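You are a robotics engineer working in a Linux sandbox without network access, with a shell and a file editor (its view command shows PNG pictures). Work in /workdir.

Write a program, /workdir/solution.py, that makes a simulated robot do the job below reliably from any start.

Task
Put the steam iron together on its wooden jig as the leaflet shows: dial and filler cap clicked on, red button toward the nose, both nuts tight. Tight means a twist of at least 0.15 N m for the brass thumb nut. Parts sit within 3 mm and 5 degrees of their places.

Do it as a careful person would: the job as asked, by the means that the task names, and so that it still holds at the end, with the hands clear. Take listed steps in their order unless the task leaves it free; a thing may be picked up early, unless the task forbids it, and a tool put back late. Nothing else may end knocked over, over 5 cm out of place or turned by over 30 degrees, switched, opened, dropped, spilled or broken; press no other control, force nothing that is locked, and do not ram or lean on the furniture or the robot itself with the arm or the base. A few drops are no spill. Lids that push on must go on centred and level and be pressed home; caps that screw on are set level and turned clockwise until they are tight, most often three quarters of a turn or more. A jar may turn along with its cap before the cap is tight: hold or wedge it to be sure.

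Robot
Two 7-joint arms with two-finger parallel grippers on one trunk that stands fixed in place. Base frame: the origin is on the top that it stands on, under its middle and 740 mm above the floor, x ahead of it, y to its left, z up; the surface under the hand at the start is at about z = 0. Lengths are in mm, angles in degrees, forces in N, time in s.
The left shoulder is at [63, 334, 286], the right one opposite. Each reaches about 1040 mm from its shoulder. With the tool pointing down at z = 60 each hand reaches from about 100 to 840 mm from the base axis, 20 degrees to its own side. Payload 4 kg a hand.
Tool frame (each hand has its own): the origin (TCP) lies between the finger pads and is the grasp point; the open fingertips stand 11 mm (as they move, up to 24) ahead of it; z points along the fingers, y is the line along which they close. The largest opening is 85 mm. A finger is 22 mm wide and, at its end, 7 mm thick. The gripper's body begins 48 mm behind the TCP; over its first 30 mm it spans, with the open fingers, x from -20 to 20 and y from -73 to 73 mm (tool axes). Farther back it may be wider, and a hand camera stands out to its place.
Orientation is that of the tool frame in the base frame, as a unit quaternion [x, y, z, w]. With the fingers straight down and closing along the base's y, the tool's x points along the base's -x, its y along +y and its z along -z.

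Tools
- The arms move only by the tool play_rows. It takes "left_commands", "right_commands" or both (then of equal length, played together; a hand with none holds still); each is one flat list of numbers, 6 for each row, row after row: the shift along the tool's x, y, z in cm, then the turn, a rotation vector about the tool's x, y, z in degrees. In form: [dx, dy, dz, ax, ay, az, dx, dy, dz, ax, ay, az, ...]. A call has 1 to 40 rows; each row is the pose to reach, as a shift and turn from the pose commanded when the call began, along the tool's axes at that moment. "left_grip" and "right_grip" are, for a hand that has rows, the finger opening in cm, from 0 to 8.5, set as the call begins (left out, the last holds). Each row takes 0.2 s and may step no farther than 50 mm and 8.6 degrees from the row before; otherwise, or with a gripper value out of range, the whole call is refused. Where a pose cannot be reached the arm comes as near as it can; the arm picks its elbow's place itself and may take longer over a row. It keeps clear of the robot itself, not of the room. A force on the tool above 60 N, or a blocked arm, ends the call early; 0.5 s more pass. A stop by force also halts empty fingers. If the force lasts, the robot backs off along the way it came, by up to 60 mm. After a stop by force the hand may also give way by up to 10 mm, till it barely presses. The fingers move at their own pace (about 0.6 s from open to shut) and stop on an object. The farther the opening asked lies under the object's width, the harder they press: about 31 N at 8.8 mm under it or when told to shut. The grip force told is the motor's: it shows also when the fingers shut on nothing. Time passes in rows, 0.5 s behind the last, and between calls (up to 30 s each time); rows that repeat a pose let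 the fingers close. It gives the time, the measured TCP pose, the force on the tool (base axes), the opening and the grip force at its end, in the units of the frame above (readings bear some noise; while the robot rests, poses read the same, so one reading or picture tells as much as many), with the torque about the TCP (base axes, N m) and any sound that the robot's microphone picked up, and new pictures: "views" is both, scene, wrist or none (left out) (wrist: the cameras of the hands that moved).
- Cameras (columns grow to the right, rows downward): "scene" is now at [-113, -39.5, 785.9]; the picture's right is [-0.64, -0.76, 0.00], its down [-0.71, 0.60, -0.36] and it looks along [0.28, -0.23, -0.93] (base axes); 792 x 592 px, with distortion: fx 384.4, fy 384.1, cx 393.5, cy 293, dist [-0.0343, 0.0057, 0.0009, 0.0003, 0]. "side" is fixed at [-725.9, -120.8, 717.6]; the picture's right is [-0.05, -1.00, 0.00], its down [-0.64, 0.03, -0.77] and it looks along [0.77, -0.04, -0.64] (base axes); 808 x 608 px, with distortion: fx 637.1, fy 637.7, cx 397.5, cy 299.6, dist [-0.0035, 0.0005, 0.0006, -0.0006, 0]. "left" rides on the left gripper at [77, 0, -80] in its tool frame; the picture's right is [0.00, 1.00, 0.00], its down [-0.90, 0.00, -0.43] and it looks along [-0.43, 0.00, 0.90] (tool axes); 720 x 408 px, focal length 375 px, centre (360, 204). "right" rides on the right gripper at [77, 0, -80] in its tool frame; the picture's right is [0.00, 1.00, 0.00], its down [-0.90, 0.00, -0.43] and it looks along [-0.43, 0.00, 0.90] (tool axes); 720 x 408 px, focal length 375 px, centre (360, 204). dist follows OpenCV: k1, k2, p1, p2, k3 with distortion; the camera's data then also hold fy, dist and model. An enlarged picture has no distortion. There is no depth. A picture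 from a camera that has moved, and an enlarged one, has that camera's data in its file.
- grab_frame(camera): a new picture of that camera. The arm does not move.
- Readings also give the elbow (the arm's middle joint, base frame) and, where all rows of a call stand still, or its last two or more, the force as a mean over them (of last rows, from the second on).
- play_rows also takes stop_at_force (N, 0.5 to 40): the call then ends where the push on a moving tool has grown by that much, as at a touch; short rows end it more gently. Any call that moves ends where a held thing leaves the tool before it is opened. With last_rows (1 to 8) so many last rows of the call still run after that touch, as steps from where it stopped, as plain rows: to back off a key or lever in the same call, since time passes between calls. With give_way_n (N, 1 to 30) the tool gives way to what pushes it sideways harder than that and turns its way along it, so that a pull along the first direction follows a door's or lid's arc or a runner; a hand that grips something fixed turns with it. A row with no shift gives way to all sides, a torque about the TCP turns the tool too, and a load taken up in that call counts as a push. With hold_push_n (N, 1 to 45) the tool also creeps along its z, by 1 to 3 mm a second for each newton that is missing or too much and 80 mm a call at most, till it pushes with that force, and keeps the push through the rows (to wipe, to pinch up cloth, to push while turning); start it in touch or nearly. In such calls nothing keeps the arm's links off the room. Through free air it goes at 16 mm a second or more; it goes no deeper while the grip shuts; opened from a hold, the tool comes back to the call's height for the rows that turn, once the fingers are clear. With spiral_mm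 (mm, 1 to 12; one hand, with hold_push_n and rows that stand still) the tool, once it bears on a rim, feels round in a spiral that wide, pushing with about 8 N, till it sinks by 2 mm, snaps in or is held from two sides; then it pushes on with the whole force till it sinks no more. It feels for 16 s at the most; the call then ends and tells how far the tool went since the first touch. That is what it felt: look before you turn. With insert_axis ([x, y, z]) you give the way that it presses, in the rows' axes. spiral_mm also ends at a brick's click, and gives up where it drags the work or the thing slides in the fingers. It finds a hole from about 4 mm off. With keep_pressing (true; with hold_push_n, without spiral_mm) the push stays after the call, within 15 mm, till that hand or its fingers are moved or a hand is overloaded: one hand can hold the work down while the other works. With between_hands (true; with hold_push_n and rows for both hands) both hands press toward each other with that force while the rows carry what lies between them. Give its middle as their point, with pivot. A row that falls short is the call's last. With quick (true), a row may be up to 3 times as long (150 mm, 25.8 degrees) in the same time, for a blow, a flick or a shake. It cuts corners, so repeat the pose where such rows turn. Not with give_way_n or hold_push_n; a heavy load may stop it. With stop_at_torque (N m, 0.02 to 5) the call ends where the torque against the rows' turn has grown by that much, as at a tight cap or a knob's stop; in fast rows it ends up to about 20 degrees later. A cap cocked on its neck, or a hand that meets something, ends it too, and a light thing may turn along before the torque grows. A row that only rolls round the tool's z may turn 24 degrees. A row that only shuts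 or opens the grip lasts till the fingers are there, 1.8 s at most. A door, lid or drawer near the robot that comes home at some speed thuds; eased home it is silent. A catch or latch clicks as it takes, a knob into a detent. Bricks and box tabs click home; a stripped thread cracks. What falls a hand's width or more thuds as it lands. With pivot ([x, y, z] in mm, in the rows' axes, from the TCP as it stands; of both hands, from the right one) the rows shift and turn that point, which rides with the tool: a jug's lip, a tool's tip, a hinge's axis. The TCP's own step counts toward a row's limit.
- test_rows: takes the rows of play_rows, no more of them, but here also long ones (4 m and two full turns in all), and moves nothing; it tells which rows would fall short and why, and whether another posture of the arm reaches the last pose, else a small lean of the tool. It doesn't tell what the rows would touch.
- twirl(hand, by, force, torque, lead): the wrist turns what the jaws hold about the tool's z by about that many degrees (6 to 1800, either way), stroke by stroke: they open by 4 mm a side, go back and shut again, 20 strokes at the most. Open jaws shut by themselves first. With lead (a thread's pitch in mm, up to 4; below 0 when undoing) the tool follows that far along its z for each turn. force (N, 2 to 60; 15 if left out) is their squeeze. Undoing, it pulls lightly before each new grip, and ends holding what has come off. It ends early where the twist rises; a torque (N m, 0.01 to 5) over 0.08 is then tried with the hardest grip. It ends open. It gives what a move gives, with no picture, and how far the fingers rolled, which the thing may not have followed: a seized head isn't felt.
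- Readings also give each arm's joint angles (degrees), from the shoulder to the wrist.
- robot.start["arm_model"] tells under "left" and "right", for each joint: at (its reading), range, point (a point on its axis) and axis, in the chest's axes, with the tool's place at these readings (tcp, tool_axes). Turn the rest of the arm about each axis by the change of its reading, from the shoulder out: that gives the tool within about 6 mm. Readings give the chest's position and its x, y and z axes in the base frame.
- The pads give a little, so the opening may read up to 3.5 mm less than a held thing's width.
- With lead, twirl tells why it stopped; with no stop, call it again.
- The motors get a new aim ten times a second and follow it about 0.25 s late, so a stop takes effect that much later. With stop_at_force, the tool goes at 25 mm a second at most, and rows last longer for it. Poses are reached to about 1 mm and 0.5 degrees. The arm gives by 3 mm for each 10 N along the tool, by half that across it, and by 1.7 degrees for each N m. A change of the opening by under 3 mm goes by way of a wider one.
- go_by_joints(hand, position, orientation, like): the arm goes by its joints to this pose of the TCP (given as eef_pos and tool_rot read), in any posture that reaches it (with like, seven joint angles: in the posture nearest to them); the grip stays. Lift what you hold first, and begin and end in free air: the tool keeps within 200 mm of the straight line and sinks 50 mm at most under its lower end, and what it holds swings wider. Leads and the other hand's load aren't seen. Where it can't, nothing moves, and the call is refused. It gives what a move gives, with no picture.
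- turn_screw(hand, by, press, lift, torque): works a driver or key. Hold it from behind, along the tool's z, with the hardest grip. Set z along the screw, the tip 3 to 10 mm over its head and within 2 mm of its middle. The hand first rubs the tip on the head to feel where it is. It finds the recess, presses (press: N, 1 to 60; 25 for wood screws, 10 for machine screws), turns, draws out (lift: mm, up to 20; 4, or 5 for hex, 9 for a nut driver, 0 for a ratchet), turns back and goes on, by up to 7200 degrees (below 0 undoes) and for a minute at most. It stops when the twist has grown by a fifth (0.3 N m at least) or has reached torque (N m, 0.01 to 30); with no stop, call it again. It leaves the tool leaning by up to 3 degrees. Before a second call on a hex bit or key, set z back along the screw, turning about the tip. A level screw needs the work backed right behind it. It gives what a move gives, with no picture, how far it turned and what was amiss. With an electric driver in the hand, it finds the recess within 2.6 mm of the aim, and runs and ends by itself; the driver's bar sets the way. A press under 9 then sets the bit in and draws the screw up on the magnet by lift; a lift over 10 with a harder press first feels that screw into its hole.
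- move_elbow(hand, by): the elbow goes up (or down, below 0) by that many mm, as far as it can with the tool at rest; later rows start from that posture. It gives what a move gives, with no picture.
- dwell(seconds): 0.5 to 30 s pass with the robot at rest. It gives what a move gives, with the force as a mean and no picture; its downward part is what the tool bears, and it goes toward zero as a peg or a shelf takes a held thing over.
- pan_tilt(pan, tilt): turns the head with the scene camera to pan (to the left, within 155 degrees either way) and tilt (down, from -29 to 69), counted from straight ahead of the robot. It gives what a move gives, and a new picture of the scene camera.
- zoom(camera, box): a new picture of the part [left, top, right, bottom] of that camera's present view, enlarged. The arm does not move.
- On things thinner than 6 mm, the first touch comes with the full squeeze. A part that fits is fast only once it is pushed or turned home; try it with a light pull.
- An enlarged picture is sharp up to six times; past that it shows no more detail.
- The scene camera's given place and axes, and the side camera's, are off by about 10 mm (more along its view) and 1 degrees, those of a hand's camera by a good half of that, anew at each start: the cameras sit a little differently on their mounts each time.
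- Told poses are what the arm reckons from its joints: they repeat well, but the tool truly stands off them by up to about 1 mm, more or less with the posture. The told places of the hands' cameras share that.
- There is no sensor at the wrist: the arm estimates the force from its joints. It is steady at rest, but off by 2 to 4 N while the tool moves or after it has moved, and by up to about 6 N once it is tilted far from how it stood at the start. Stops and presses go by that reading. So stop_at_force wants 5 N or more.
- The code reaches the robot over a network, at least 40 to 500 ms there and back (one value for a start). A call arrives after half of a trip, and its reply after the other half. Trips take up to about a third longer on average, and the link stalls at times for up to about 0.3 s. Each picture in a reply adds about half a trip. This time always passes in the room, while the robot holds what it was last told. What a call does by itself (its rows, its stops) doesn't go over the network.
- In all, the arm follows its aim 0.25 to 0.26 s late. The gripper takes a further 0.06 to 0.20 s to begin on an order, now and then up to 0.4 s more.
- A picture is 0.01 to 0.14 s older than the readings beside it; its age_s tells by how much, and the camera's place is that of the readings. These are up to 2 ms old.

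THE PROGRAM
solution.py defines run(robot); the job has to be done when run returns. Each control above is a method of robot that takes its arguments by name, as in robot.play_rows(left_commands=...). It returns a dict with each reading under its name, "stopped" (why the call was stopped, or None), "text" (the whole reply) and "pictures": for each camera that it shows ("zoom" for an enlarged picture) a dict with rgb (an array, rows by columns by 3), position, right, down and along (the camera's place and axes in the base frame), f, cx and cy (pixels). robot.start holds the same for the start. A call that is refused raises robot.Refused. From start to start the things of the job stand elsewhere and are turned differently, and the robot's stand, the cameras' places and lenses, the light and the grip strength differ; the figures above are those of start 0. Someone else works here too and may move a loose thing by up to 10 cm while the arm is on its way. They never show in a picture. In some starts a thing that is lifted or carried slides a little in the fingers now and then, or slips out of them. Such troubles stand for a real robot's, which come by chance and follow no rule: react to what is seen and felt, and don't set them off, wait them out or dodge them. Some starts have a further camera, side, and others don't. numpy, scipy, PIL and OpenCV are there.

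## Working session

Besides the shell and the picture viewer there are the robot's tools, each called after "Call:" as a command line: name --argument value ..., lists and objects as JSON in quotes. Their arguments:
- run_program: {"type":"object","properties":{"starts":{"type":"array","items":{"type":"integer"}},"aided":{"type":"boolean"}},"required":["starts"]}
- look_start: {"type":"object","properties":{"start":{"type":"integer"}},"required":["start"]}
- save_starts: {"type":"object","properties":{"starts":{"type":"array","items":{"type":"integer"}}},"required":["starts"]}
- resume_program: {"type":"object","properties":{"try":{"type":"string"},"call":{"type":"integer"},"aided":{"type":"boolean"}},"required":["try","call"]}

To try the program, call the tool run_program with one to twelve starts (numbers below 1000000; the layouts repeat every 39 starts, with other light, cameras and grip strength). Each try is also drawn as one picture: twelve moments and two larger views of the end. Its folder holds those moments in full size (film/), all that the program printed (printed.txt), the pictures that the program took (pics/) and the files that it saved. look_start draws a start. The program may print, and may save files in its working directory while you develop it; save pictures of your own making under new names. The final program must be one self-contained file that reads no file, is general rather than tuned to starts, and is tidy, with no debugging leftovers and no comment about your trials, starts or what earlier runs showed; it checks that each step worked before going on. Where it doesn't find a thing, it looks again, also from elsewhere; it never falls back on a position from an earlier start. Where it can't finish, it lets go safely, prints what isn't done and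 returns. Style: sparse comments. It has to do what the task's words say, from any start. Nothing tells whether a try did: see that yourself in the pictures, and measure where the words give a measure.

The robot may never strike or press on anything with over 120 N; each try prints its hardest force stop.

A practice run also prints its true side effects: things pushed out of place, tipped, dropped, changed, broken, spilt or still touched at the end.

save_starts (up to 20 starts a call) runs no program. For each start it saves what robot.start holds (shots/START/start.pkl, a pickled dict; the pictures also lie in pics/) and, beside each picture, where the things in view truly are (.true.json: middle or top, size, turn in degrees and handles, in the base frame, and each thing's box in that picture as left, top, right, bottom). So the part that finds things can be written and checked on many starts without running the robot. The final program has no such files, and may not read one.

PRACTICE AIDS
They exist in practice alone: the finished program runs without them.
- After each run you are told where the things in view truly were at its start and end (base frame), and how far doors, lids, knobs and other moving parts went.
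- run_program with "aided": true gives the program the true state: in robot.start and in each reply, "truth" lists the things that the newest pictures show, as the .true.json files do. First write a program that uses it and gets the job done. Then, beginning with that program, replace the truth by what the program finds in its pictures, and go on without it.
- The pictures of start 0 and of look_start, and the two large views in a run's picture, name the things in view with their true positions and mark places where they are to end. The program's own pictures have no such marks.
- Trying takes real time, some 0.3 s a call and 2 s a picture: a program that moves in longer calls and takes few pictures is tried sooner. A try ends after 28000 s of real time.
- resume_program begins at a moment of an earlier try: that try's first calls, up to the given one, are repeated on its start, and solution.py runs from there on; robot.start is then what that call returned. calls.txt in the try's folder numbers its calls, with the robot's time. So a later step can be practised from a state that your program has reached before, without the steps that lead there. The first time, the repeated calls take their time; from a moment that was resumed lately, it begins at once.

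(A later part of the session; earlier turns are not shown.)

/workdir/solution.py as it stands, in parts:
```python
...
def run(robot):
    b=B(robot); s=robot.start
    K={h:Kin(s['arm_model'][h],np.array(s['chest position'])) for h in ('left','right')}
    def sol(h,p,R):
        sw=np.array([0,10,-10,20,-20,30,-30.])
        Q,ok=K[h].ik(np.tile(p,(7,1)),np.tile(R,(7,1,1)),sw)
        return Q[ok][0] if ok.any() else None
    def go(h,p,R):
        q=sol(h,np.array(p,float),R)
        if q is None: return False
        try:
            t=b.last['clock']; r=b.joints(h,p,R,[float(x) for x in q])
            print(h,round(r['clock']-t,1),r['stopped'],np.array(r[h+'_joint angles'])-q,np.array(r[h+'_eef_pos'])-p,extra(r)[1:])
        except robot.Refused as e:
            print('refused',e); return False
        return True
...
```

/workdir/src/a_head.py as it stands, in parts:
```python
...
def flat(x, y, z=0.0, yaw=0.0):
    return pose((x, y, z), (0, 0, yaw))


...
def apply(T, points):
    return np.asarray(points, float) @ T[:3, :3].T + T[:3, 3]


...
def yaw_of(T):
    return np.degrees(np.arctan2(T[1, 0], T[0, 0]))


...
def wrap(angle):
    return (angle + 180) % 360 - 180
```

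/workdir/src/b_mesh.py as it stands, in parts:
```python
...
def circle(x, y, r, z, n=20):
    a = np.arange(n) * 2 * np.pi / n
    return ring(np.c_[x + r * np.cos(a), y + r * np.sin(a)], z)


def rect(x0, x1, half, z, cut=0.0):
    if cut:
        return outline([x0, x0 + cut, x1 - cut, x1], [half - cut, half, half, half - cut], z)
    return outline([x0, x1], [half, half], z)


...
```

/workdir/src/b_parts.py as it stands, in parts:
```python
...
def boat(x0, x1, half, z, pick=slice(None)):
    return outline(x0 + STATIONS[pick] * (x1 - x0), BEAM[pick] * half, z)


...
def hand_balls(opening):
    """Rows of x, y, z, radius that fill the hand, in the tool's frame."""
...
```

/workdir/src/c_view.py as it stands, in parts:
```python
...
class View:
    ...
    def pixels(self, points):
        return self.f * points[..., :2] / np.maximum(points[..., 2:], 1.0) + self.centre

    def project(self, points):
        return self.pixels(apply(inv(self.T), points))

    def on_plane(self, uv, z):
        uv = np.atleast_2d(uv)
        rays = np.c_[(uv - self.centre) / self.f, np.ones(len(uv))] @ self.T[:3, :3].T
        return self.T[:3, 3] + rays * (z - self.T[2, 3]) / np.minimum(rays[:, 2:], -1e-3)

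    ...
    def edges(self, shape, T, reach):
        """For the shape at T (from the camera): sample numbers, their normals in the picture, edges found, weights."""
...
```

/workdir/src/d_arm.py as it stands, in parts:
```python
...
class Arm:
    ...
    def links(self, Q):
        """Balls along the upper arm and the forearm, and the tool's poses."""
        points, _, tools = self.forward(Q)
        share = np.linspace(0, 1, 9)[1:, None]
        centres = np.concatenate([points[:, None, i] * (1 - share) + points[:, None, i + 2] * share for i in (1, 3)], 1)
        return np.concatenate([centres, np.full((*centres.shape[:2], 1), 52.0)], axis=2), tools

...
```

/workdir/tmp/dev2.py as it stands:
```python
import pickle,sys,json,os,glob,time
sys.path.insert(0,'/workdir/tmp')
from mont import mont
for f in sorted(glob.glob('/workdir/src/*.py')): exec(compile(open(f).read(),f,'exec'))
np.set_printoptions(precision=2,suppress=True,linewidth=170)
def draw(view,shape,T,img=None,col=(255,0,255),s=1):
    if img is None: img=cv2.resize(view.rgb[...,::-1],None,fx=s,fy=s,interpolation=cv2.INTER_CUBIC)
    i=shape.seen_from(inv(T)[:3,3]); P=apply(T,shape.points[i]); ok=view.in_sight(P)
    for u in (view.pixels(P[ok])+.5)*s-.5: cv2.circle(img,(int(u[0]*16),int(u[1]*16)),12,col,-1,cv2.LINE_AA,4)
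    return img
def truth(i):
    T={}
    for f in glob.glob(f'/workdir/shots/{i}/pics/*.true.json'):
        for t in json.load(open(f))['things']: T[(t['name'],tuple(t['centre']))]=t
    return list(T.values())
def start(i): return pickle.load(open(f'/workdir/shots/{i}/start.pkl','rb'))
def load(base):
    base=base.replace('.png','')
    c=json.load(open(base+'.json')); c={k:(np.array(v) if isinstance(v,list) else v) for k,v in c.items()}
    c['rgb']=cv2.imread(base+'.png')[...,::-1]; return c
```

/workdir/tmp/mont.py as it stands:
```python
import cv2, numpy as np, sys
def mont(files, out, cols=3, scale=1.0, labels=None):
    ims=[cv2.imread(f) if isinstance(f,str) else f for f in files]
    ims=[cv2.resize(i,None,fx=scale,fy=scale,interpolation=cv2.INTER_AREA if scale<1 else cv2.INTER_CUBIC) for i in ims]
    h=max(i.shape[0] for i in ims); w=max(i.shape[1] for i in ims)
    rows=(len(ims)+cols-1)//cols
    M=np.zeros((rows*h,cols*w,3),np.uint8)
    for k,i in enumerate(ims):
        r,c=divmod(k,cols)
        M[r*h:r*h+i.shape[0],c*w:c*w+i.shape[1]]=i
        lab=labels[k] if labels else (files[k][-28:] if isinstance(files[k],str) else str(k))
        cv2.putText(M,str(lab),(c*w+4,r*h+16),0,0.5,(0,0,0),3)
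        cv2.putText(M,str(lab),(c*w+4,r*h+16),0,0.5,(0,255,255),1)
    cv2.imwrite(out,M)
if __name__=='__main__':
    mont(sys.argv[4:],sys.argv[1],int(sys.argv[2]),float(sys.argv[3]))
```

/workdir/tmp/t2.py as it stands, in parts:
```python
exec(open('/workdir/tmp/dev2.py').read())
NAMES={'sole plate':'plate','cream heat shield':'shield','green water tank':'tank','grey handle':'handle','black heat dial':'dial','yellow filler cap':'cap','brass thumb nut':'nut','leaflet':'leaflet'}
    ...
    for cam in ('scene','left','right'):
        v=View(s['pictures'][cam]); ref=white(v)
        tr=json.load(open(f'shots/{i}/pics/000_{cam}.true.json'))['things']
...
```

View /workdir/tmp/m1.png

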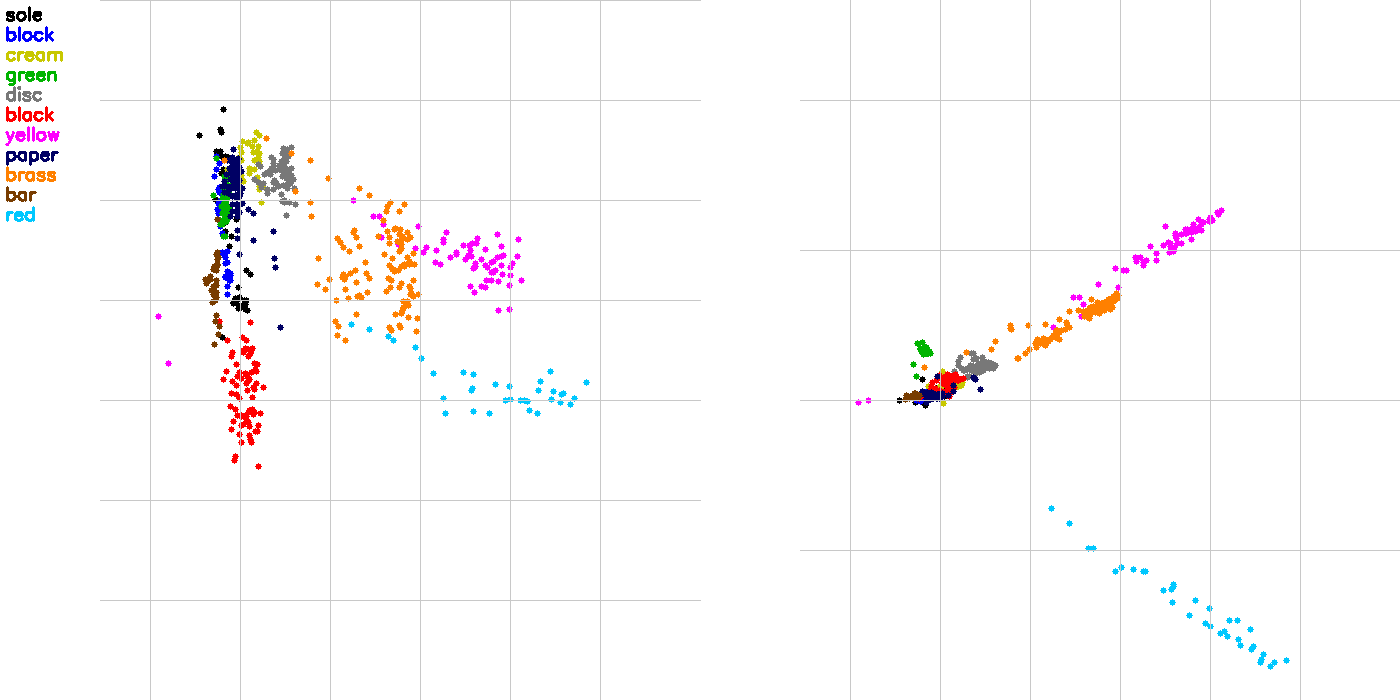

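```bash
cd /workdir && cat > src/c_zfind.py <<'E'


# ---------------------------------------------------------------- finding things by their colours

# Ranges of lightness, warmth and greenness: logarithms of colour ratios, counted from the table's blue.
PAINTS = {
    "table": ((-1.3, 0.8), (-0.35, 0.21), (-0.08, 0.08)),
    "grey": ((-0.7, 1.5), (0.22, 0.62), (-0.06, 0.075)),
    "cream": ((0.2, 1.5), (0.3, 0.95), (-0.04, 0.09)),
    "ivory": ((0.1, 1.5), (0.35, 0.95), (0.0, 0.2)),
    "green": ((-0.3, 1.2), (0.2, 0.6), (0.095, 0.3)),
    "black": ((-4, -0.05), (0.2, 0.9), (-0.1, 0.16)),
    "yellow": ((-0.8, 1.5), (0.72, 4), (0.11, 1.2)),
    "red": ((-1.5, 1), (0.7, 4), (-1.5, -0.15)),
    "wood": ((-0.2, 1.5), (0.75, 1.9), (-0.05, 0.25)),
    "mat": ((-1.3, 0.15), (0.65, 1.5), (-0.1, 0.15)),
}


def line(a, b, n):
    return np.linspace(a, b, n)


def on_leaflet(xs, heights):
    return np.array([(x, 152 * h - 96, 265 * h) for x in xs for h in heights])


# For each kind: where which paint shows, and with what weight. The first group is the one that is searched for.
PROBES = {
    "jig": [(boat(-112, 102, 43, 12), "mat", 3), (np.r_[line((-145, 66, 12), (128, 60, 12), 8), line(
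        (-145, -66, 12), (128, -60, 12), 8), circle(112, 0, 0, 12, 2) + [(0, 36, 0), (0, -36, 0)]], "wood", 3),
        (np.concatenate([line((-174, y, 6), (154, y, 6), 7) for y in (-90, 90)] + [rect(-176, 156, 30, 6)]), "table", 2)],
    "plate": [(boat(-115, 106, 46, 6), "grey", 3), (line((-85, 0, 22), (35, 0, 22), 6), "grey", 2),
              (boat(-137, 144, 68, 3), "table", 4)],
    "shield": [(boat(-116, 104, 44, 18), "cream", 3), (line((-85, 0, 9), (30, 0, 9), 6), "table", 2),
               (boat(-141, 148, 72, 9), "table", 4)],
    "tank": [(boat(-103, 88, 19, 26), "green", 5), (boat(-134, 138, 50, 14), "table", 4)],
    "handle": [(line((31, 0, 66), (36, 0, 66), 2), "red", 2), (line((-72, 0, 60), (15, 0, 60), 7), "grey", 2.5),
               (line((52, 0, 60), (70, 0, 60), 2), "grey", 1),
               (np.r_[rect(-25, 25, 34, 53), rect(-65, 65, 38, 53), rect(-104, 100, 1, 53)], "table", 3)],
    "dial": [(circle(0, 0, 6, 16, 6), "ivory", 3), (circle(0, 0, 17.5, 11, 10), "black", 3),
             (circle(0, 0, 33, 8, 10), "table", 3)],
    "cap": [(circle(0, 0, 6.5, 11, 8), "yellow", 5), (circle(0, 0, 25, 7, 10), "table", 4)],
    "leaflet": [(on_leaflet((-198, -105, 0, 105, 198), (0.04, 0.33, 0.62, 0.95)), "cream", 5),
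                (np.r_[line((-200, -115, 0), (200, -115, 0), 8), rect(-232, 232, 12, 0) + [0, -85, 0]], "table", 4)],
}
PROBES["nut"] = PROBES["cap"]


class Sight(View):
    """A view that knows its paints: +1 where a pixel has one, -1 where it has not, 0 where the robot is in the way."""

    def __init__(self, picture, blue=None):
        super().__init__(picture)
        self.clear = (self.rgb.max(axis=2) > 0).astype(np.uint8)
        self.clear[[0, -1]] = self.clear[:, [0, -1]] = 0
        self.blue, self.maps = blue, {}

    def mask_balls(self, balls):
        points = apply(inv(self.T), balls[:, :3])
        for p, uv, radius in zip(points, self.pixels(points), balls[:, 3]):
            if p[2] > radius and np.abs(uv).max() < 1e4:
                cv2.circle(self.clear, uv.astype(int), int(self.f * radius * norm(p) / p[2] ** 2), 0, -1)

    def mask_shape(self, shape, T):
        self.covers.append((shape, T))
        for k in range(len(shape.planes)):
            points = apply(T, shape.points[shape.owner == k])
            uv = self.pixels(points[points[:, 2] > 5]).clip(-1e4, 1e4)
            if len(uv):
                cv2.fillConvexPoly(self.clear, cv2.convexHull(uv.astype(np.int32)), 0)

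    def in_sight(self, points, margin=4):
        return super().in_sight(points, margin) & (self.lookup(self.clear, self.pixels(points)) > 0)

    def lookup(self, image, uv):
        uv = np.clip(uv + 0.5, 0, self.size - 1).astype(int)
        return image[uv[..., 1], uv[..., 0]]

    def paint(self, name):
        if not self.maps:
            if self.blue is None:
                colours = self.soft[::3, ::3][self.clear[::3, ::3] > 0] + 4
                blueness = np.log(colours[:, 2] / colours[:, 0]) - 2 * (colours[:, 2] < colours[:, 1])
                self.blue = np.median(colours[blueness > np.percentile(blueness, 95) - 0.16], axis=0)
            r, g, b = np.log((self.soft + 4) / self.blue).transpose(2, 0, 1)
            self.maps["tones"] = np.stack([(r + g + b) / 3, r - b, g - (r + b) / 2], axis=2).astype(np.float32)
        if name not in self.maps:
            low, high = np.array(PAINTS[name], float).T
            self.maps[name] = (cv2.inRange(self.maps["tones"], low, high) // 127).astype(np.int8) - 1
        return self.maps[name] * self.clear.astype(np.int8)

    def table_points(self):
        mask = cv2.morphologyEx((self.paint("table") > 0).astype(np.uint8), cv2.MORPH_OPEN, np.ones((5, 5)))
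        _, labels, stats, _ = cv2.connectedComponentsWithStats(mask)
        mask = (mask > 0) & (stats[labels, 4] > 2500)
        return self.on_plane(np.argwhere(mask[::3, ::3])[:, ::-1] * 3, 0)[:, :2]

    def rate(self, kind, places, z):
        """For rows of x, y, yaw: how well the paints agree with the kind's, and how much of it is in view."""
        c, s = np.cos(np.radians(places[:, 2:])), np.sin(np.radians(places[:, 2:]))
        score = shown = 0
        for points, paint, weight in PROBES[kind]:
            x, y, height = points.T
            world = np.stack([places[:, :1] + c * x - s * y, places[:, 1:2] + s * x + c * y, z + height + 0 * c], 2)
            votes = self.lookup(self.paint(paint), self.project(world))
            score, shown = score + weight * votes.mean(axis=1), shown + weight * np.abs(votes).mean(axis=1)
        total = sum(group[2] for group in PROBES[kind])
        return score / total, shown / total

    def find(self, kind, area, z=0.0):
        """Likely places of the kind inside the polygon `area`, as (score, pose), the best first."""
        step, extent = {"jig": (10, 120), "leaflet": (16, 200), "handle": (6, 80)}.get(kind, (8, 120))
        if kind in ROUND:
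            step, extent = 4, 12
        low, high = area.min(axis=0), area.max(axis=0)
        grid = np.mgrid[low[0]:high[0]:step, low[1]:high[1]:step].transpose(1, 2, 0)
        points, paint, _ = PROBES[kind][0]
        top = np.dstack([grid, np.full(grid.shape[:2], z + points[:, 2].mean())])
        painted = (self.lookup(self.paint(paint), self.project(top)) > 0).astype(np.float32)
        close = cv2.blur(painted, (extent // step | 1,) * 2) > (0.002 if kind == "handle" else 0.15)
        inside = cv2.fillConvexPoly(np.zeros(close.shape, np.uint8), ((area - low) / step).astype(int)[:, ::-1], 1)
        cells = grid[close & (inside > 0)]
        yaws = [0] if kind in ROUND else range(-180, 180, 8)
        places = np.concatenate([np.c_[cells, np.full(len(cells), yaw)] for yaw in yaws])
        score = np.concatenate([self.rate(kind, chunk, z)[0] for chunk in np.array_split(places, len(yaws))])
        around = np.mgrid[-3:4, -3:4, -3:4].reshape(3, -1).T * [step / 3, step / 3, 0 if kind in ROUND else 2]
        found = []
        while len(score) and score.max() > 0.2 and len(found) < 5:
            best = places[score.argmax()]
            score[norm(places[:, :2] - best[:2], axis=1) < extent + 8] = -1
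            fine, shown = self.rate(kind, best + around, z)
            x, y, yaw = best + around[fine >= fine.max() - 0.02].mean(axis=0)
            found.append((fine.max() if fine.max() > 0.6 * shown[fine.argmax()] else 0, flat(x, y, z, yaw)))
        return sorted((f for f in found if f[0] > 0.3), key=lambda f: -f[0])

    def settle(self, kind, T, reaches=(8, 5, 3, 2)):
        """Moves a thing that lies level onto its edges. Returns its pose and the share of its edges that were met."""
        back, spread = inv(self.T), [20, 20, 0.01 if kind in ROUND else 10]
        x, share, count, _ = fit([(self, SHAPES[kind], lambda x: back @ T @ flat(x[0], x[1], 0, x[2]))],
                                 np.zeros(3), spread, reaches)
        return T @ flat(x[0], x[1], 0, x[2]), share if count > 25 else 0.0

    def has_hole(self, T):
        """Tells a nut from the cap."""
        middle = np.concatenate([circle(0, 0, r, 13, 10) for r in (0.7, 1.8, 3)])
        inner, outer = (self.colours(self.project(apply(T, p))[None])[0].sum(axis=1)
                        for p in (middle, circle(0, 0, 7, 13)))
        return np.percentile(inner, 10) / np.median(outer)
E
cat >> tmp/dev2.py <<'E'
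NAMES={'sole plate':'plate','cream heat shield':'shield','green water tank':'tank','grey handle':'handle','black heat dial':'dial','yellow filler cap':'cap','brass thumb nut':'nut','leaflet':'leaflet'}
E
cat > tmp/t3.py <<'E'
exec(open('/workdir/tmp/dev2.py').read())
J={}
ims=[]
for i in map(int,sys.argv[1:]) if len(sys.argv)>1 else range(39):
    s=start(i); t0=time.time()
    arms={h:Arm(s['arm_model'][h],np.array(s['chest position'])) for h in HANDS}
    balls=[MAST[:-8]]
    for h in HANDS:
        L,T=arms[h].links(np.array(s[h+'_joint angles'])); hb=hand_balls(85); balls+=[L[0],arms[h].stand,np.c_[apply(T[0],hb[:,:3]),hb[:,3]]]
    balls=np.concatenate(balls); balls[:,3]+=6
    v=Sight(s['pictures']['scene']); v.mask_balls(balls)
    P=v.table_points(); area=cv2.boxPoints(cv2.minAreaRect(P.astype(np.float32)))
    tr=truth(i); out=[]; im=v.rgb[...,::-1].copy(); im[v.clear==0]//=2
    for k in ('leaflet','jig','plate','shield','tank','handle','dial','cap'):
        F=v.find(k,area); o=[]
        for sc,T in F:
            T2,sh=v.settle(k,T,(12,8,6))
            draw(v,SHAPES[k],inv(v.T)@T2,im)
            if k=='jig': J.setdefault(i,T2); o.append(f'{sc:.2f}/{sh:.1f}'); continue
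            c=[t for t in tr if NAMES[t['name']] in ((k,) if k!='cap' else ('cap','nut'))]
            if not c: o.append(f'{sc:.2f}?'); continue
            t=min(c,key=lambda t:norm(T2[:2,3]-t['centre'][:2])); e=norm(T2[:2,3]-t['centre'][:2]); ey=0 if k in ROUND else wrap(yaw_of(T2)-t['yaw'])
            o.append(f'{sc:.2f}'+(f'/{sh:.1f}!!{e:.0f},{ey:.0f}' if e>40 or abs(ey)>6 else '')+(f'{NAMES[t["name"]][0]}{v.has_hole(T2):.1f}' if k=='cap' else ''))
        out.append(k[:2]+':'+' '.join(o))
    print(i,np.round(sorted(cv2.minAreaRect(P.astype(np.float32))[1])),' '.join(out),f'{time.time()-t0:.1f}s')
    ims.append(im)
if len(sys.argv)>1: mont(ims,'tmp/m1.png',3,.8)
else: pickle.dump(J,open('tmp/jigs.pkl','wb'))
E
python tmp/t3.py
```

```text
0 [ 854. 1402.] le:0.61 0.42/0.0!!745,-95 ji:0.88/1.0 pl:0.94 0.63/0.6!!579,11 0.57/0.3!!696,-112 sh:1.00 0.53/0.5!!91,-179 ta:1.00 ha:1.00 di:1.00 ca:1.00n0.7 1.00c1.0 0.71n0.8 1.6s
1 [ 865. 1435.] le:0.75 0.72/0.0!!815,-115 0.72/0.0!!772,-111 0.61/0.0!!684,-165 0.61/0.0!!624,71 ji:0.97/0.8 pl:1.00 0.68/0.4!!794,44 0.63/0.4!!488,-175 0.52/0.3!!685,81 sh:0.58/0.6!!70,-173 ta:1.00 0.48/0.4!!108,-178 ha:0.94 di:0.80 ca:1.00n0.8 1.00n0.8 1.7s
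2 [ 836. 1391.] le:0.89 0.58/0.0!!786,-100 0.46/0.4!!219,3 0.46/0.0!!764,85 ji:1.00/0.8 pl:0.92 sh: ta:0.93 0.56/0.2!!512,-177 ha: di:1.00 ca:1.00n0.8 1.00n0.9 0.91c1.0 0.77/0.7!!217,0n1.0 1.5s
3 [ 844. 1387.] le:0.81 ji:1.00/0.8 pl:0.61/0.3!!713,-89 0.61/0.8!!691,149 0.51/0.5!!62,-180 sh:0.98 ta:0.90 0.46/0.6!!116,-178 0.42/0.2!!397,-159 ha:0.94 di:1.00 ca:1.00n0.7 1.00c1.0 0.50n0.9 1.3s
4 [ 850. 1394.] le:0.92 0.34/0.0!!701,-71 0.34/0.0!!835,-97 ji:1.00/0.8 pl:1.00 0.61/0.3!!646,-37 0.55/0.4!!105,179 sh: ta:1.00 0.50/0.3!!312,-169 ha:0.94 di:1.00 ca:1.00n0.8 1.00c1.0 1.5s
5 [ 872. 1434.] le:0.72/0.0!!710,92 0.71 0.64/0.2!!778,-176 0.60/0.2!!841,172 0.52/0.0!!751,-147 ji:1.00/0.8 pl:1.00 0.78/0.4!!679,-34 0.63/0.3!!568,-57 0.59/0.4!!107,-179 0.53/0.5!!631,-147 sh:1.00 ta:1.00 ha: di:1.00 ca:1.00c1.0 1.00n0.8 1.00n0.8 0.86/0.9!!82,0c1.0 1.9s
6 [ 868. 1422.] le:0.92 0.49/0.0!!871,-125 0.40/0.0!!726,-90 ji:1.00/0.9 pl:0.92 0.69/0.3!!576,91 0.63/0.4!!713,-86 0.52/0.4!!749,-89 sh:0.72 ta:1.00 ha:0.94 di:1.00 ca:1.00n1.0 1.00n0.8 0.87c1.0 1.7s
7 [ 863. 1411.] le:0.92 0.50/0.0!!727,85 0.38/0.0!!877,78 0.38/0.0!!689,-66 ji:0.99/0.9 pl:1.00 0.51/0.2!!687,92 sh: ta:1.00 0.47/0.3!!448,-178 ha:0.81 di:1.00 0.60/0.6!!413,0 0.54/0.5!!482,0 ca:1.00n0.8 1.00n0.8 1.00c1.0 1.4s
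8 [ 851. 1400.] le:0.83 0.34/0.0!!751,23 ji:1.00/0.8 pl:0.63/0.5!!94,-178 0.56/0.4!!458,-70 sh:1.00 ta:1.00 ha:1.00 di:1.00 ca:1.00c1.0 1.00n0.9 1.00n0.9 1.2s
9 [ 857. 1408.] le:0.83 ji:1.00/0.8 pl:0.94 0.64/0.2!!767,88 sh:0.70 0.38/0.7!!268,150 ta:1.00 ha:0.94 di:1.00 ca:1.00n0.7 1.00n0.7 1.00c1.0 1.5s
10 [ 858. 1400.] le:0.89 ji:1.00/0.8 pl:0.96/0.6!!774,64 sh:1.00 ta:1.00 ha:1.00 di:1.00 ca:1.00n1.1 1.00n0.9 0.91c1.0 1.4s
11 [ 874. 1461.] le:0.78 0.72/0.0!!849,-104 0.72/0.1!!750,176 0.60/0.3!!828,179 ji:0.94/0.8 pl:1.00 0.62/0.4!!761,6 0.43/0.3!!116,-28 sh:0.57/0.7!!46,0 ta:1.00 ha:0.57/0.7!!100,-72 di: ca:1.00n1.0 1.00n0.9 0.82c1.0 0.68/0.7!!52,0c1.0 1.5s
12 [ 871. 1450.] le:0.79 0.76/0.5!!336,35 0.72/0.0!!712,-104 0.72/0.1!!539,85 0.69/0.0!!743,-179 ji:0.94/0.8 pl:1.00 0.70/0.4!!546,-166 0.63/0.3!!428,-102 0.55/0.3!!1088,23 sh:0.83/0.6!!54,-2 ta:1.00 ha:0.88/0.8!!57,-2 di:1.00 ca:1.00/1.0!!41,0n0.9 1.00/1.0!!47,0n0.9 1.00/0.8!!40,0c1.0 0.68/0.6!!45,0n1.0 2.0s
13 [ 843. 1387.] le:0.92 0.52/0.0!!882,-131 0.41/0.0!!715,-66 ji:1.00/0.8 pl:1.00 0.47/0.4!!772,160 sh: ta:1.00 0.59/0.4!!452,13 0.54/0.3!!471,-152 ha: di:1.00 ca:1.00c1.0 1.00n0.8 1.00n0.9 1.3s
14 [ 888. 1453.] le:0.72/0.0!!959,-91 0.69/0.3!!24,11 0.65/0.0!!905,-111 0.53/0.5!!221,6 ji:1.00/0.5 0.46/0.4 pl:0.86 0.39/0.3!!728,-117 sh: ta:1.00 0.34/0.4!!444,5 ha: di:1.00 0.38/0.7!!331,0 ca:1.00n0.7 0.91n0.8 0.91/0.8!!40,0c1.0 0.82/0.8!!40,0c1.0 0.68/0.7!!64,0c1.0 1.4s
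15 [ 845. 1376.] le:0.72/0.0!!692,-110 0.67/0.0!!750,172 0.66 0.64/0.1!!759,166 0.55/0.1!!826,162 ji:0.90/0.8 pl:1.00 0.67/0.4!!640,18 0.63/0.3!!459,70 sh: ta:1.00 ha:0.94/0.4!!85,158 di:1.00 ca:1.00n1.0 1.00n1.0 0.91c1.0 0.82c1.0 2.1s
16 [ 851. 1399.] le:0.89 0.60/0.0!!888,-124 0.56/0.4!!191,-3 0.44/0.0!!772,-77 ji:1.00/0.8 pl:1.00 0.62/0.3!!574,-68 0.45/0.3!!678,-50 sh: ta:1.00 0.54/0.3!!371,171 0.34/0.3!!315,8 ha:0.88 di:0.80 0.60/0.5!!387,0 ca:1.00n0.8 1.00n1.0 0.96c1.0 1.5s
17 [ 847. 1395.] le:0.83 0.48/0.6!!221,-0 ji:1.00/0.8 pl:0.64/0.3!!536,115 sh:0.81 ta: ha:0.94/0.6!!24,-12 di:1.00 ca:1.00n0.7 1.00c1.0 1.00n0.8 1.2s
18 [ 871. 1425.] le:0.94 0.50/0.0!!761,87 0.44/0.6!!219,69 0.38/0.0!!712,-65 ji:1.00/0.9 pl:0.94 0.68/0.2!!709,3 0.49/0.1!!771,39 sh:0.44/0.2!!160,-118 ta:1.00 ha:0.94 di:1.00 ca:1.00n0.7 1.00c1.0 1.00n0.8 1.00/0.7!!93,0n1.0 1.6s
19 [ 862. 1411.] le:1.00 0.72/0.0!!863,-97 0.51/0.0!!783,-78 ji:0.94/0.9 0.37/0.4 pl:0.96 0.60/0.7!!599,-171 sh:0.62 ta:1.00 ha: di:0.97 ca:1.00n1.1 1.00n0.9 1.00c1.0 0.73c1.0 1.7s
20 [ 846. 1393.] le:0.75 0.60/0.0!!796,-105 0.32/0.1!!963,126 ji:0.99/0.8 pl:1.00 0.51/0.4!!893,80 0.48/0.2!!641,-153 sh: ta:1.00 ha:0.82 di:1.00 ca:1.00n0.9 1.00n1.1 1.00c1.0 1.7s
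21 [ 844. 1384.] le:0.72/0.0!!806,-102 0.72/0.0!!620,89 0.69/0.2!!710,-174 0.69 0.61/0.2!!776,178 ji:1.00/0.9 pl:1.00 0.91/0.5!!574,167 0.67/0.4!!653,-81 0.63/0.4!!480,118 sh:0.93 ta:0.98 ha:0.88 di:1.00 0.60/0.4!!563,0 ca:1.00n0.8 1.00c1.0 1.00n0.9 1.9s
22 [ 859. 1400.] le:0.92 0.48/0.0!!902,-108 0.43/0.0!!785,-84 ji:1.00/0.8 pl:1.00 0.61/0.3!!690,111 sh: ta:1.00 ha:0.94 di:1.00 ca:1.00n1.1 1.00n0.9 1.00c1.0 0.86/1.0!!60,0n1.0 1.6s
23 [ 854. 1378.] le:0.72/0.0!!641,-106 0.72 0.61/0.0!!747,166 0.56/0.0!!619,-83 0.56/0.0!!851,165 ji:0.97/0.8 pl:1.00 0.64/0.3!!533,-3 0.62/0.6!!558,169 sh:0.43/0.5!!23,164 ta:1.00 ha:0.88 di:0.93 0.33/0.7!!487,0 ca:1.00c1.0 1.00n1.0 1.00n1.0 1.5s
24 [ 860. 1402.] le:0.76 0.72/0.0!!711,-102 0.69/0.1!!761,-178 0.56/0.4!!926,-177 0.54/0.0!!650,-159 ji:1.00/0.9 pl:1.00 0.64/0.6!!510,65 0.63/0.3!!533,-61 sh:0.61 ta:1.00 ha:0.88 di:1.00 0.39/0.4!!506,0 ca:1.00n0.8 1.00n0.9 0.91c1.0 0.82c1.0 1.6s
25 [ 861. 1411.] le:0.89 ji:1.00/0.8 pl:0.96/0.6!!681,-31 0.77 sh:1.00 ta:0.59/0.4!!22,-169 ha:0.94 di:0.93 ca:1.00n0.9 1.00n0.9 0.91c1.0 0.82c1.0 1.4s
26 [ 871. 1439.] le:0.72/0.0!!720,-100 0.69/0.0!!547,95 0.61/0.0!!739,172 0.60/0.3!!97,2 0.56/0.1!!838,-176 ji:1.00/0.8 pl:1.00 0.72/0.3!!730,-136 0.70/0.4!!457,175 0.63/0.3!!539,-94 sh:0.75 ta:0.96 0.55/0.3!!105,160 ha:0.94/0.9!!45,2 di:0.80 ca:1.00n0.8 1.00c1.0 0.91n0.9 1.8s
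27 [ 838. 1385.] le:0.79 ji:1.00/0.8 pl:1.00 0.50/0.3!!698,-45 0.43/0.3!!812,96 sh:0.68 ta:0.96 ha:0.88 di:1.00 ca:1.00c1.0 1.00n1.0 1.00n0.8 1.5s
28 [ 873. 1421.] le:0.86/0.8!!45,-1 0.61/0.0!!875,-108 0.44/0.0!!869,79 0.42/0.0!!771,-96 ji:1.00/0.9 pl:1.00 0.44/0.2!!865,136 sh: ta:1.00 0.62/0.3!!388,-9 ha: di:1.00 ca:1.00n0.8 1.00c1.0 1.00n0.8 1.4s
29 [ 847. 1405.] le:0.94 0.55/0.0!!784,-94 0.43/0.0!!605,-56 ji:1.00/0.8 pl:0.87 0.56/0.4!!92,180 0.44/0.3!!594,-34 sh: ta:1.00 0.57/0.3!!463,9 ha: di:1.00 ca:1.00n1.0 1.00c1.0 1.00n0.8 1.4s
30 [ 858. 1413.] le:0.73/0.4!!93,0 0.72/0.0!!911,-109 0.72/0.0!!807,-112 0.67/0.1!!750,171 0.63/0.5!!111,0 ji:1.00/0.8 pl:1.00 0.74/0.4!!703,-130 0.66/0.3!!525,28 0.65/0.5!!95,180 0.58/0.4!!835,101 sh:1.00 ta:1.00 ha:0.85 di:1.00 ca:1.00n0.9 1.00n0.9 0.91c1.0 1.9s
31 [ 866. 1404.] le:0.72/0.0!!555,92 0.70 0.69/0.2!!737,-173 0.62/0.1!!706,-167 0.61/0.0!!618,-65 ji:0.97/0.9 pl:1.00 0.67/0.3!!540,97 0.61/0.4!!675,-113 sh:0.55 0.33/0.5!!437,149 ta:1.00 ha:0.94 di:1.00 ca:1.00n0.7 1.00n0.7 1.00c1.0 1.7s
32 [ 850. 1410.] le:0.97 0.72/0.0!!814,-98 0.72/0.0!!758,-112 ji:0.99/0.8 0.44/0.4 pl:1.00 0.62/0.4!!94,179 0.58/0.5!!661,2 sh:0.52/0.2!!122,-100 ta:1.00 ha: di:1.00 ca:1.00c1.0 1.00n0.9 1.00n0.9 1.9s
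33 [ 860. 1431.] le:0.79 0.72/0.0!!725,-105 0.69/0.1!!747,180 0.62/0.6!!244,39 0.53/0.1!!816,171 ji:0.99/0.8 pl:1.00 0.67/0.4!!737,83 0.48/0.4!!736,-24 sh: ta:1.00 ha:0.88 di:1.00 0.60/0.6!!660,0 0.60/0.5!!673,0 ca:1.00n0.9 1.00n0.9 1.00/0.9!!351,0n1.0 0.91c1.0 0.82c0.9 2.0s
34 [ 849. 1408.] le:1.00 0.64/0.0!!871,-108 0.56/0.6!!209,2 ji:1.00/0.8 pl:0.83 sh: ta:1.00 ha:0.94/0.4!!65,-171 di:1.00 ca:1.00n0.9 1.00c1.0 1.00n1.0 1.4s
35 [ 846. 1383.] le:0.94 0.72/0.0!!660,93 0.69/0.1!!731,-176 0.67/0.0!!741,-176 0.54/0.2!!781,-176 ji:1.00/0.9 pl:1.00 0.70/0.7!!547,0 0.63/0.4!!598,135 sh:1.00 ta:0.85 ha:0.81 di:0.90 0.60/0.3!!182,0 ca:1.00n0.7 1.00n0.8 0.91c1.0 2.1s
36 [ 863. 1388.] le:0.72/0.0!!642,-100 0.69/0.1!!744,-179 0.66 0.60/0.3!!816,-178 0.52/0.1!!644,-123 ji:1.00/0.9 pl:1.00 0.70/0.3!!747,-11 0.69/0.7!!665,18 0.67/0.3!!539,-79 sh:0.91 ta:0.83 ha:0.94 di:0.87 ca:1.00n0.8 1.00c1.0 1.00n0.9 1.9s
37 [ 855. 1394.] le:0.77 0.36/0.1!!939,28 ji:1.00/0.8 pl:0.63/0.7!!762,-109 0.61/0.3!!741,162 0.41 sh:1.00 ta:0.77 ha:0.91/0.6!!25,-11 di:0.93 ca:1.00n0.8 1.00n0.8 0.87c1.0 1.3s
38 [ 861. 1427.] le:0.89 0.56/0.5!!216,-1 0.45/0.5!!763,43 0.31/0.1!!976,-94 ji:1.00/0.9 pl:1.00 0.50/0.3!!822,51 sh:0.45/0.4!!185,-74 0.44 ta:1.00 0.61/0.3!!391,-1 ha:1.00 di:0.90 ca:1.00n0.7 1.00c1.0 1.00n0.7 1.5s
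```

```bash
cd /workdir && python - <<'E'
s=open('src/c_zfind.py').read()
a=s.index('    def rate('); b=s.index('    def settle(')
s=s[:a]+'''    def rate(self, kind, places, z):
        """For rows of x, y, yaw: a score, and the worst agreement of a group of probes where it is in view."""
        c, s = np.cos(np.radians(places[:, 2:])), np.sin(np.radians(places[:, 2:]))
        means, shown = [], []
        for points, paint, weight in PROBES[kind]:
            x, y, height = points.T
            world = np.stack([places[:, :1] + c * x - s * y, places[:, 1:2] + s * x + c * y, z + height + 0 * c], 2)
            votes = np.sign(weight) * self.lookup(self.paint(paint), self.project(world))
            means.append(votes.mean(axis=1))
            shown.append(np.abs(votes).mean(axis=1))
        score = np.average(means, axis=0, weights=[abs(group[2]) for group in PROBES[kind]])
        return 0.6 * score + 0.4 * np.min(means, axis=0), (np.array(means) / np.maximum(shown, 0.3)).min(axis=0)

    def find(self, kind, area, z=0.0):
        """Likely places of the kind inside the polygon `area`, as (score, pose), the best first."""
        step, extent = (4, 12) if kind in ROUND else {"leaflet": (16, 200), "handle": (6, 80)}.get(kind, (8, 120))
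        low, high = area.min(axis=0), area.max(axis=0)
        grid = np.mgrid[low[0]:high[0]:step, low[1]:high[1]:step].transpose(1, 2, 0)
        points, paint, _ = PROBES[kind][0]
        top = np.dstack([grid, np.full(grid.shape[:2], z + points[:, 2].mean())])
        painted = (self.lookup(self.paint(paint), self.project(top)) > 0).astype(np.float32)
        close = cv2.blur(painted, (extent // step | 1,) * 2) > (0.002 if kind == "handle" else 0.15)
        inside = cv2.fillConvexPoly(np.zeros(close.shape, np.uint8), ((area - low) / step).astype(int)[:, ::-1], 1)
        cells = grid[close & (inside > 0)]
        yaws = [0] if kind in ROUND else range(-180, 180, 8)
        places = np.concatenate([np.c_[cells, np.full(len(cells), yaw)] for yaw in yaws])
        score = np.concatenate([self.rate(kind, chunk, z)[0] for chunk in np.array_split(places, len(yaws))])
        around = np.mgrid[-3:4, -3:4, -3:4].reshape(3, -1).T * [step / 3, step / 3, 0 if kind in ROUND else 2]
        found = []
        while len(score) and score.max() > 0.15 and len(found) < 6:
            best = places[score.argmax()]
            score[norm(places[:, :2] - best[:2], axis=1) < extent + 8] = -1
            fine, agreement = self.rate(kind, best + around, z)
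            x, y, yaw = best + around[fine >= fine.max() - 0.02].mean(axis=0)
            found.append((fine.max() * (agreement[fine.argmax()] > 0.45), flat(x, y, z, yaw)))
        return sorted((f for f in found if f[0] > 0.3), key=lambda f: -f[0])

'''+s[b:]
s=s.replace('''rect(-232, 232, 12, 0) + [0, -85, 0]], "table", 4)],''','''rect(-232, 232, 12, 0) + [0, -85, 0]], "table", 4),
                (np.r_[on_leaflet((-230, 230), (0.55, 0.75, 0.95)), on_leaflet((-150, 0, 150), [1.08])], "cream", -2)],''')
s=s.replace("# For each kind: where which paint shows, and with what weight. The first group is the one that is searched for.","# For each kind: points, the paint that shows there, a weight (below 0: must not show). The first group is sought.")
open('src/c_zfind.py','w').write(s)
E
python tmp/t3.py | cut -c1-230 | sed 's/ca:.*//' 
```

```text
0 [ 854. 1402.] le:0.58 ji:0.84/1.0 pl:0.92 0.54/0.3!!586,24 0.48/0.3!!735,-111 sh:1.00 ta:1.00 ha:1.00 di:1.00 
1 [ 865. 1435.] le:0.65 ji:0.94/0.8 pl:1.00 sh: ta:1.00 ha:0.90 di: 
2 [ 836. 1391.] le:0.72 ji:1.00/0.8 pl:0.90 sh: ta:0.89 ha: di:1.00 
3 [ 844. 1387.] le:0.77 ji:1.00/0.8 pl:0.46 sh:0.97 ta:0.88 0.46/0.6!!116,-178 ha:0.90 di:1.00 
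4 [ 850. 1394.] le:0.89 ji:1.00/0.8 pl:1.00 0.48/0.4!!106,179 0.34/0.4!!637,179 sh: ta:1.00 0.32/0.2!!388,171 ha:0.90 di:1.00 
5 [ 872. 1434.] le:0.65 ji:1.00/0.8 pl:1.00 0.69/0.4!!679,-34 0.47/0.5!!630,-147 sh:1.00 ta:1.00 ha: di:1.00 
6 [ 868. 1422.] le:0.73 ji:1.00/0.9 pl:0.85 0.46/0.3!!728,90 sh:0.68 ta:1.00 ha:0.90 di:1.00 
7 [ 863. 1411.] le:0.85 ji:0.97/0.9 pl:1.00 sh: ta:1.00 ha:0.72 di:1.00 0.49/0.5!!482,0 
8 [ 851. 1400.] le:0.75 ji:1.00/0.8 pl:0.52 0.47/0.3!!472,84 sh:1.00 ta:1.00 ha:1.00 di:1.00 
9 [ 857. 1408.] le:0.79 ji:1.00/0.8 pl:0.92 0.34/0.3!!856,-109 sh:0.69 ta:1.00 ha:0.90 di:1.00 
10 [ 858. 1400.] le:0.78 ji:1.00/0.8 pl:0.94/0.6!!774,64 sh:1.00 ta:1.00 ha:1.00 di:1.00 
11 [ 874. 1461.] le:0.78 ji:0.88/0.8 pl:1.00 0.56/0.6!!786,-149 sh:0.41/0.7!!46,0 ta:1.00 ha:0.45/0.7!!100,-72 di: 
12 [ 871. 1450.] le:0.73 0.34/0.2!!940,-131 ji:0.94/0.8 pl:1.00 0.69/0.4!!546,-167 0.41/0.4!!665,4 sh:0.81/0.7!!45,-0 ta:1.00 ha:0.80/0.8!!57,-2 di:1.00 
13 [ 843. 1387.] le:0.79 ji:1.00/0.8 pl:1.00 0.40/0.4!!772,160 sh: ta:1.00 ha: di:1.00 
14 [ 888. 1453.] le:0.61 ji:1.00/0.7 0.40/0.3 pl:0.76 sh: ta:1.00 ha: di:1.00 
15 [ 845. 1376.] le:0.56 ji:0.87/0.8 pl:1.00 sh: ta:1.00 ha:0.90/0.4!!85,158 di:1.00 
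16 [ 851. 1399.] le:0.72 ji:1.00/0.8 pl:1.00 sh: ta:1.00 0.39/0.3!!338,175 ha:0.80 di:0.72 
17 [ 847. 1395.] le:0.69 ji:1.00/0.8 pl:0.34/0.4!!615,107 sh: ta: ha:0.90/0.6!!24,-12 di:1.00 
18 [ 871. 1425.] le:0.92 ji:1.00/0.9 pl:0.95 sh: ta:1.00 ha:0.90 di:1.00 
19 [ 862. 1411.] le:0.94 ji:0.90/0.9 0.36/0.4 pl:0.94 0.59/0.7!!599,-171 sh:0.57 ta:1.00 ha: di:0.94 
20 [ 846. 1393.] le:0.72 ji:0.97/0.8 pl:1.00 0.49/0.3!!532,76 0.37/0.4!!650,-124 sh: ta:1.00 ha:0.69 di:1.00 
21 [ 844. 1384.] le:0.61 ji:1.00/0.9 pl:1.00 0.86/0.5!!574,166 sh:0.89 ta:0.97 ha:0.80 di:1.00 
22 [ 859. 1400.] le:0.73 ji:1.00/0.8 pl:1.00 sh: ta:1.00 ha:0.90 di:1.00 
23 [ 854. 1378.] le:0.63 ji:1.00/0.8 pl:1.00 0.64/0.3!!566,168 0.58/0.3!!535,-1 sh: ta:1.00 ha:0.80 di:0.88 
24 [ 860. 1402.] le:0.71 ji:1.00/0.9 pl:1.00 0.52/0.6!!510,65 sh:0.51 ta:1.00 0.30/0.2!!141,53 ha:0.80 di:1.00 
25 [ 861. 1411.] le:0.72 ji:1.00/0.8 pl:0.94/0.6!!681,-31 0.76 sh:1.00 ta:0.57/0.4!!23,-169 ha:0.90 di:0.88 
26 [ 871. 1439.] le:0.66 ji:1.00/0.8 pl:1.00 0.64/0.4!!457,175 0.38/0.5!!810,34 sh:0.68 ta:0.94 0.51/0.3!!105,160 ha:0.90/0.9!!45,2 di: 
27 [ 838. 1385.] le:0.77 ji:1.00/0.8 pl:1.00 0.36/0.3!!866,-105 sh:0.64 ta:0.94 ha:0.80 di:1.00 
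28 [ 873. 1421.] le:0.68/0.8!!45,-1 0.35/0.0!!825,-91 ji:1.00/0.9 pl:1.00 sh: ta:1.00 ha: di:1.00 
29 [ 847. 1405.] le:0.86 ji:1.00/0.8 pl:0.86 0.33/0.4!!631,-5 sh: ta:1.00 ha: di:1.00 
30 [ 858. 1413.] le:0.69/0.4!!93,0 0.54/0.5!!117,0 ji:0.94/0.8 pl:1.00 0.67/0.4!!736,67 0.46/0.4!!828,99 sh:1.00 ta:1.00 ha:0.75 di:1.00 
31 [ 866. 1404.] le:0.63 ji:0.94/0.9 pl:1.00 0.60/0.3!!540,97 0.58/0.4!!675,-113 sh:0.46 ta:1.00 ha:0.90 di:1.00 
32 [ 850. 1410.] le:0.82 ji:1.00/0.8 0.35/0.3 pl:1.00 0.53/0.5!!661,2 sh: ta:1.00 ha: di:1.00 
33 [ 860. 1431.] le:0.73 ji:0.85/0.8 pl:1.00 0.46/0.5!!780,7 0.42/0.4!!672,-22 sh: ta:1.00 ha:0.80 di:1.00 
34 [ 849. 1408.] le:0.94 ji:1.00/0.4 pl:0.77 0.32/0.6!!717,94 sh: ta:1.00 0.39/0.4!!882,19 ha:0.90/0.4!!65,-171 di:1.00 
35 [ 846. 1383.] le:0.86 0.33/0.1!!878,-131 ji:1.00/0.9 pl:1.00 0.62/0.3!!512,163 sh:1.00 ta:0.84 ha:0.72 di:0.86 
36 [ 863. 1388.] le:0.66 ji:1.00/0.9 pl:1.00 0.60/0.3!!539,-80 0.57/0.5!!591,-159 sh:0.89 ta:0.83 ha:0.90 di:0.76 
37 [ 855. 1394.] le:0.56 ji:1.00/0.8 pl:0.31 sh:1.00 ta:0.76 ha:0.85/0.6!!25,-11 di:0.88 
38 [ 861. 1427.] le:0.78 0.33/0.1!!751,-15 ji:1.00/0.9 pl:1.00 0.47/0.3!!825,56 0.34/0.2!!674,-91 0.34/0.3!!420,170 sh:0.43 ta:1.00 ha:1.00 di:0.82 
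```

```bash
cd /workdir && python tmp/t3.py 10 21 25 5 15 17 30 34 37 >/dev/null
```

```text
(no output)
```

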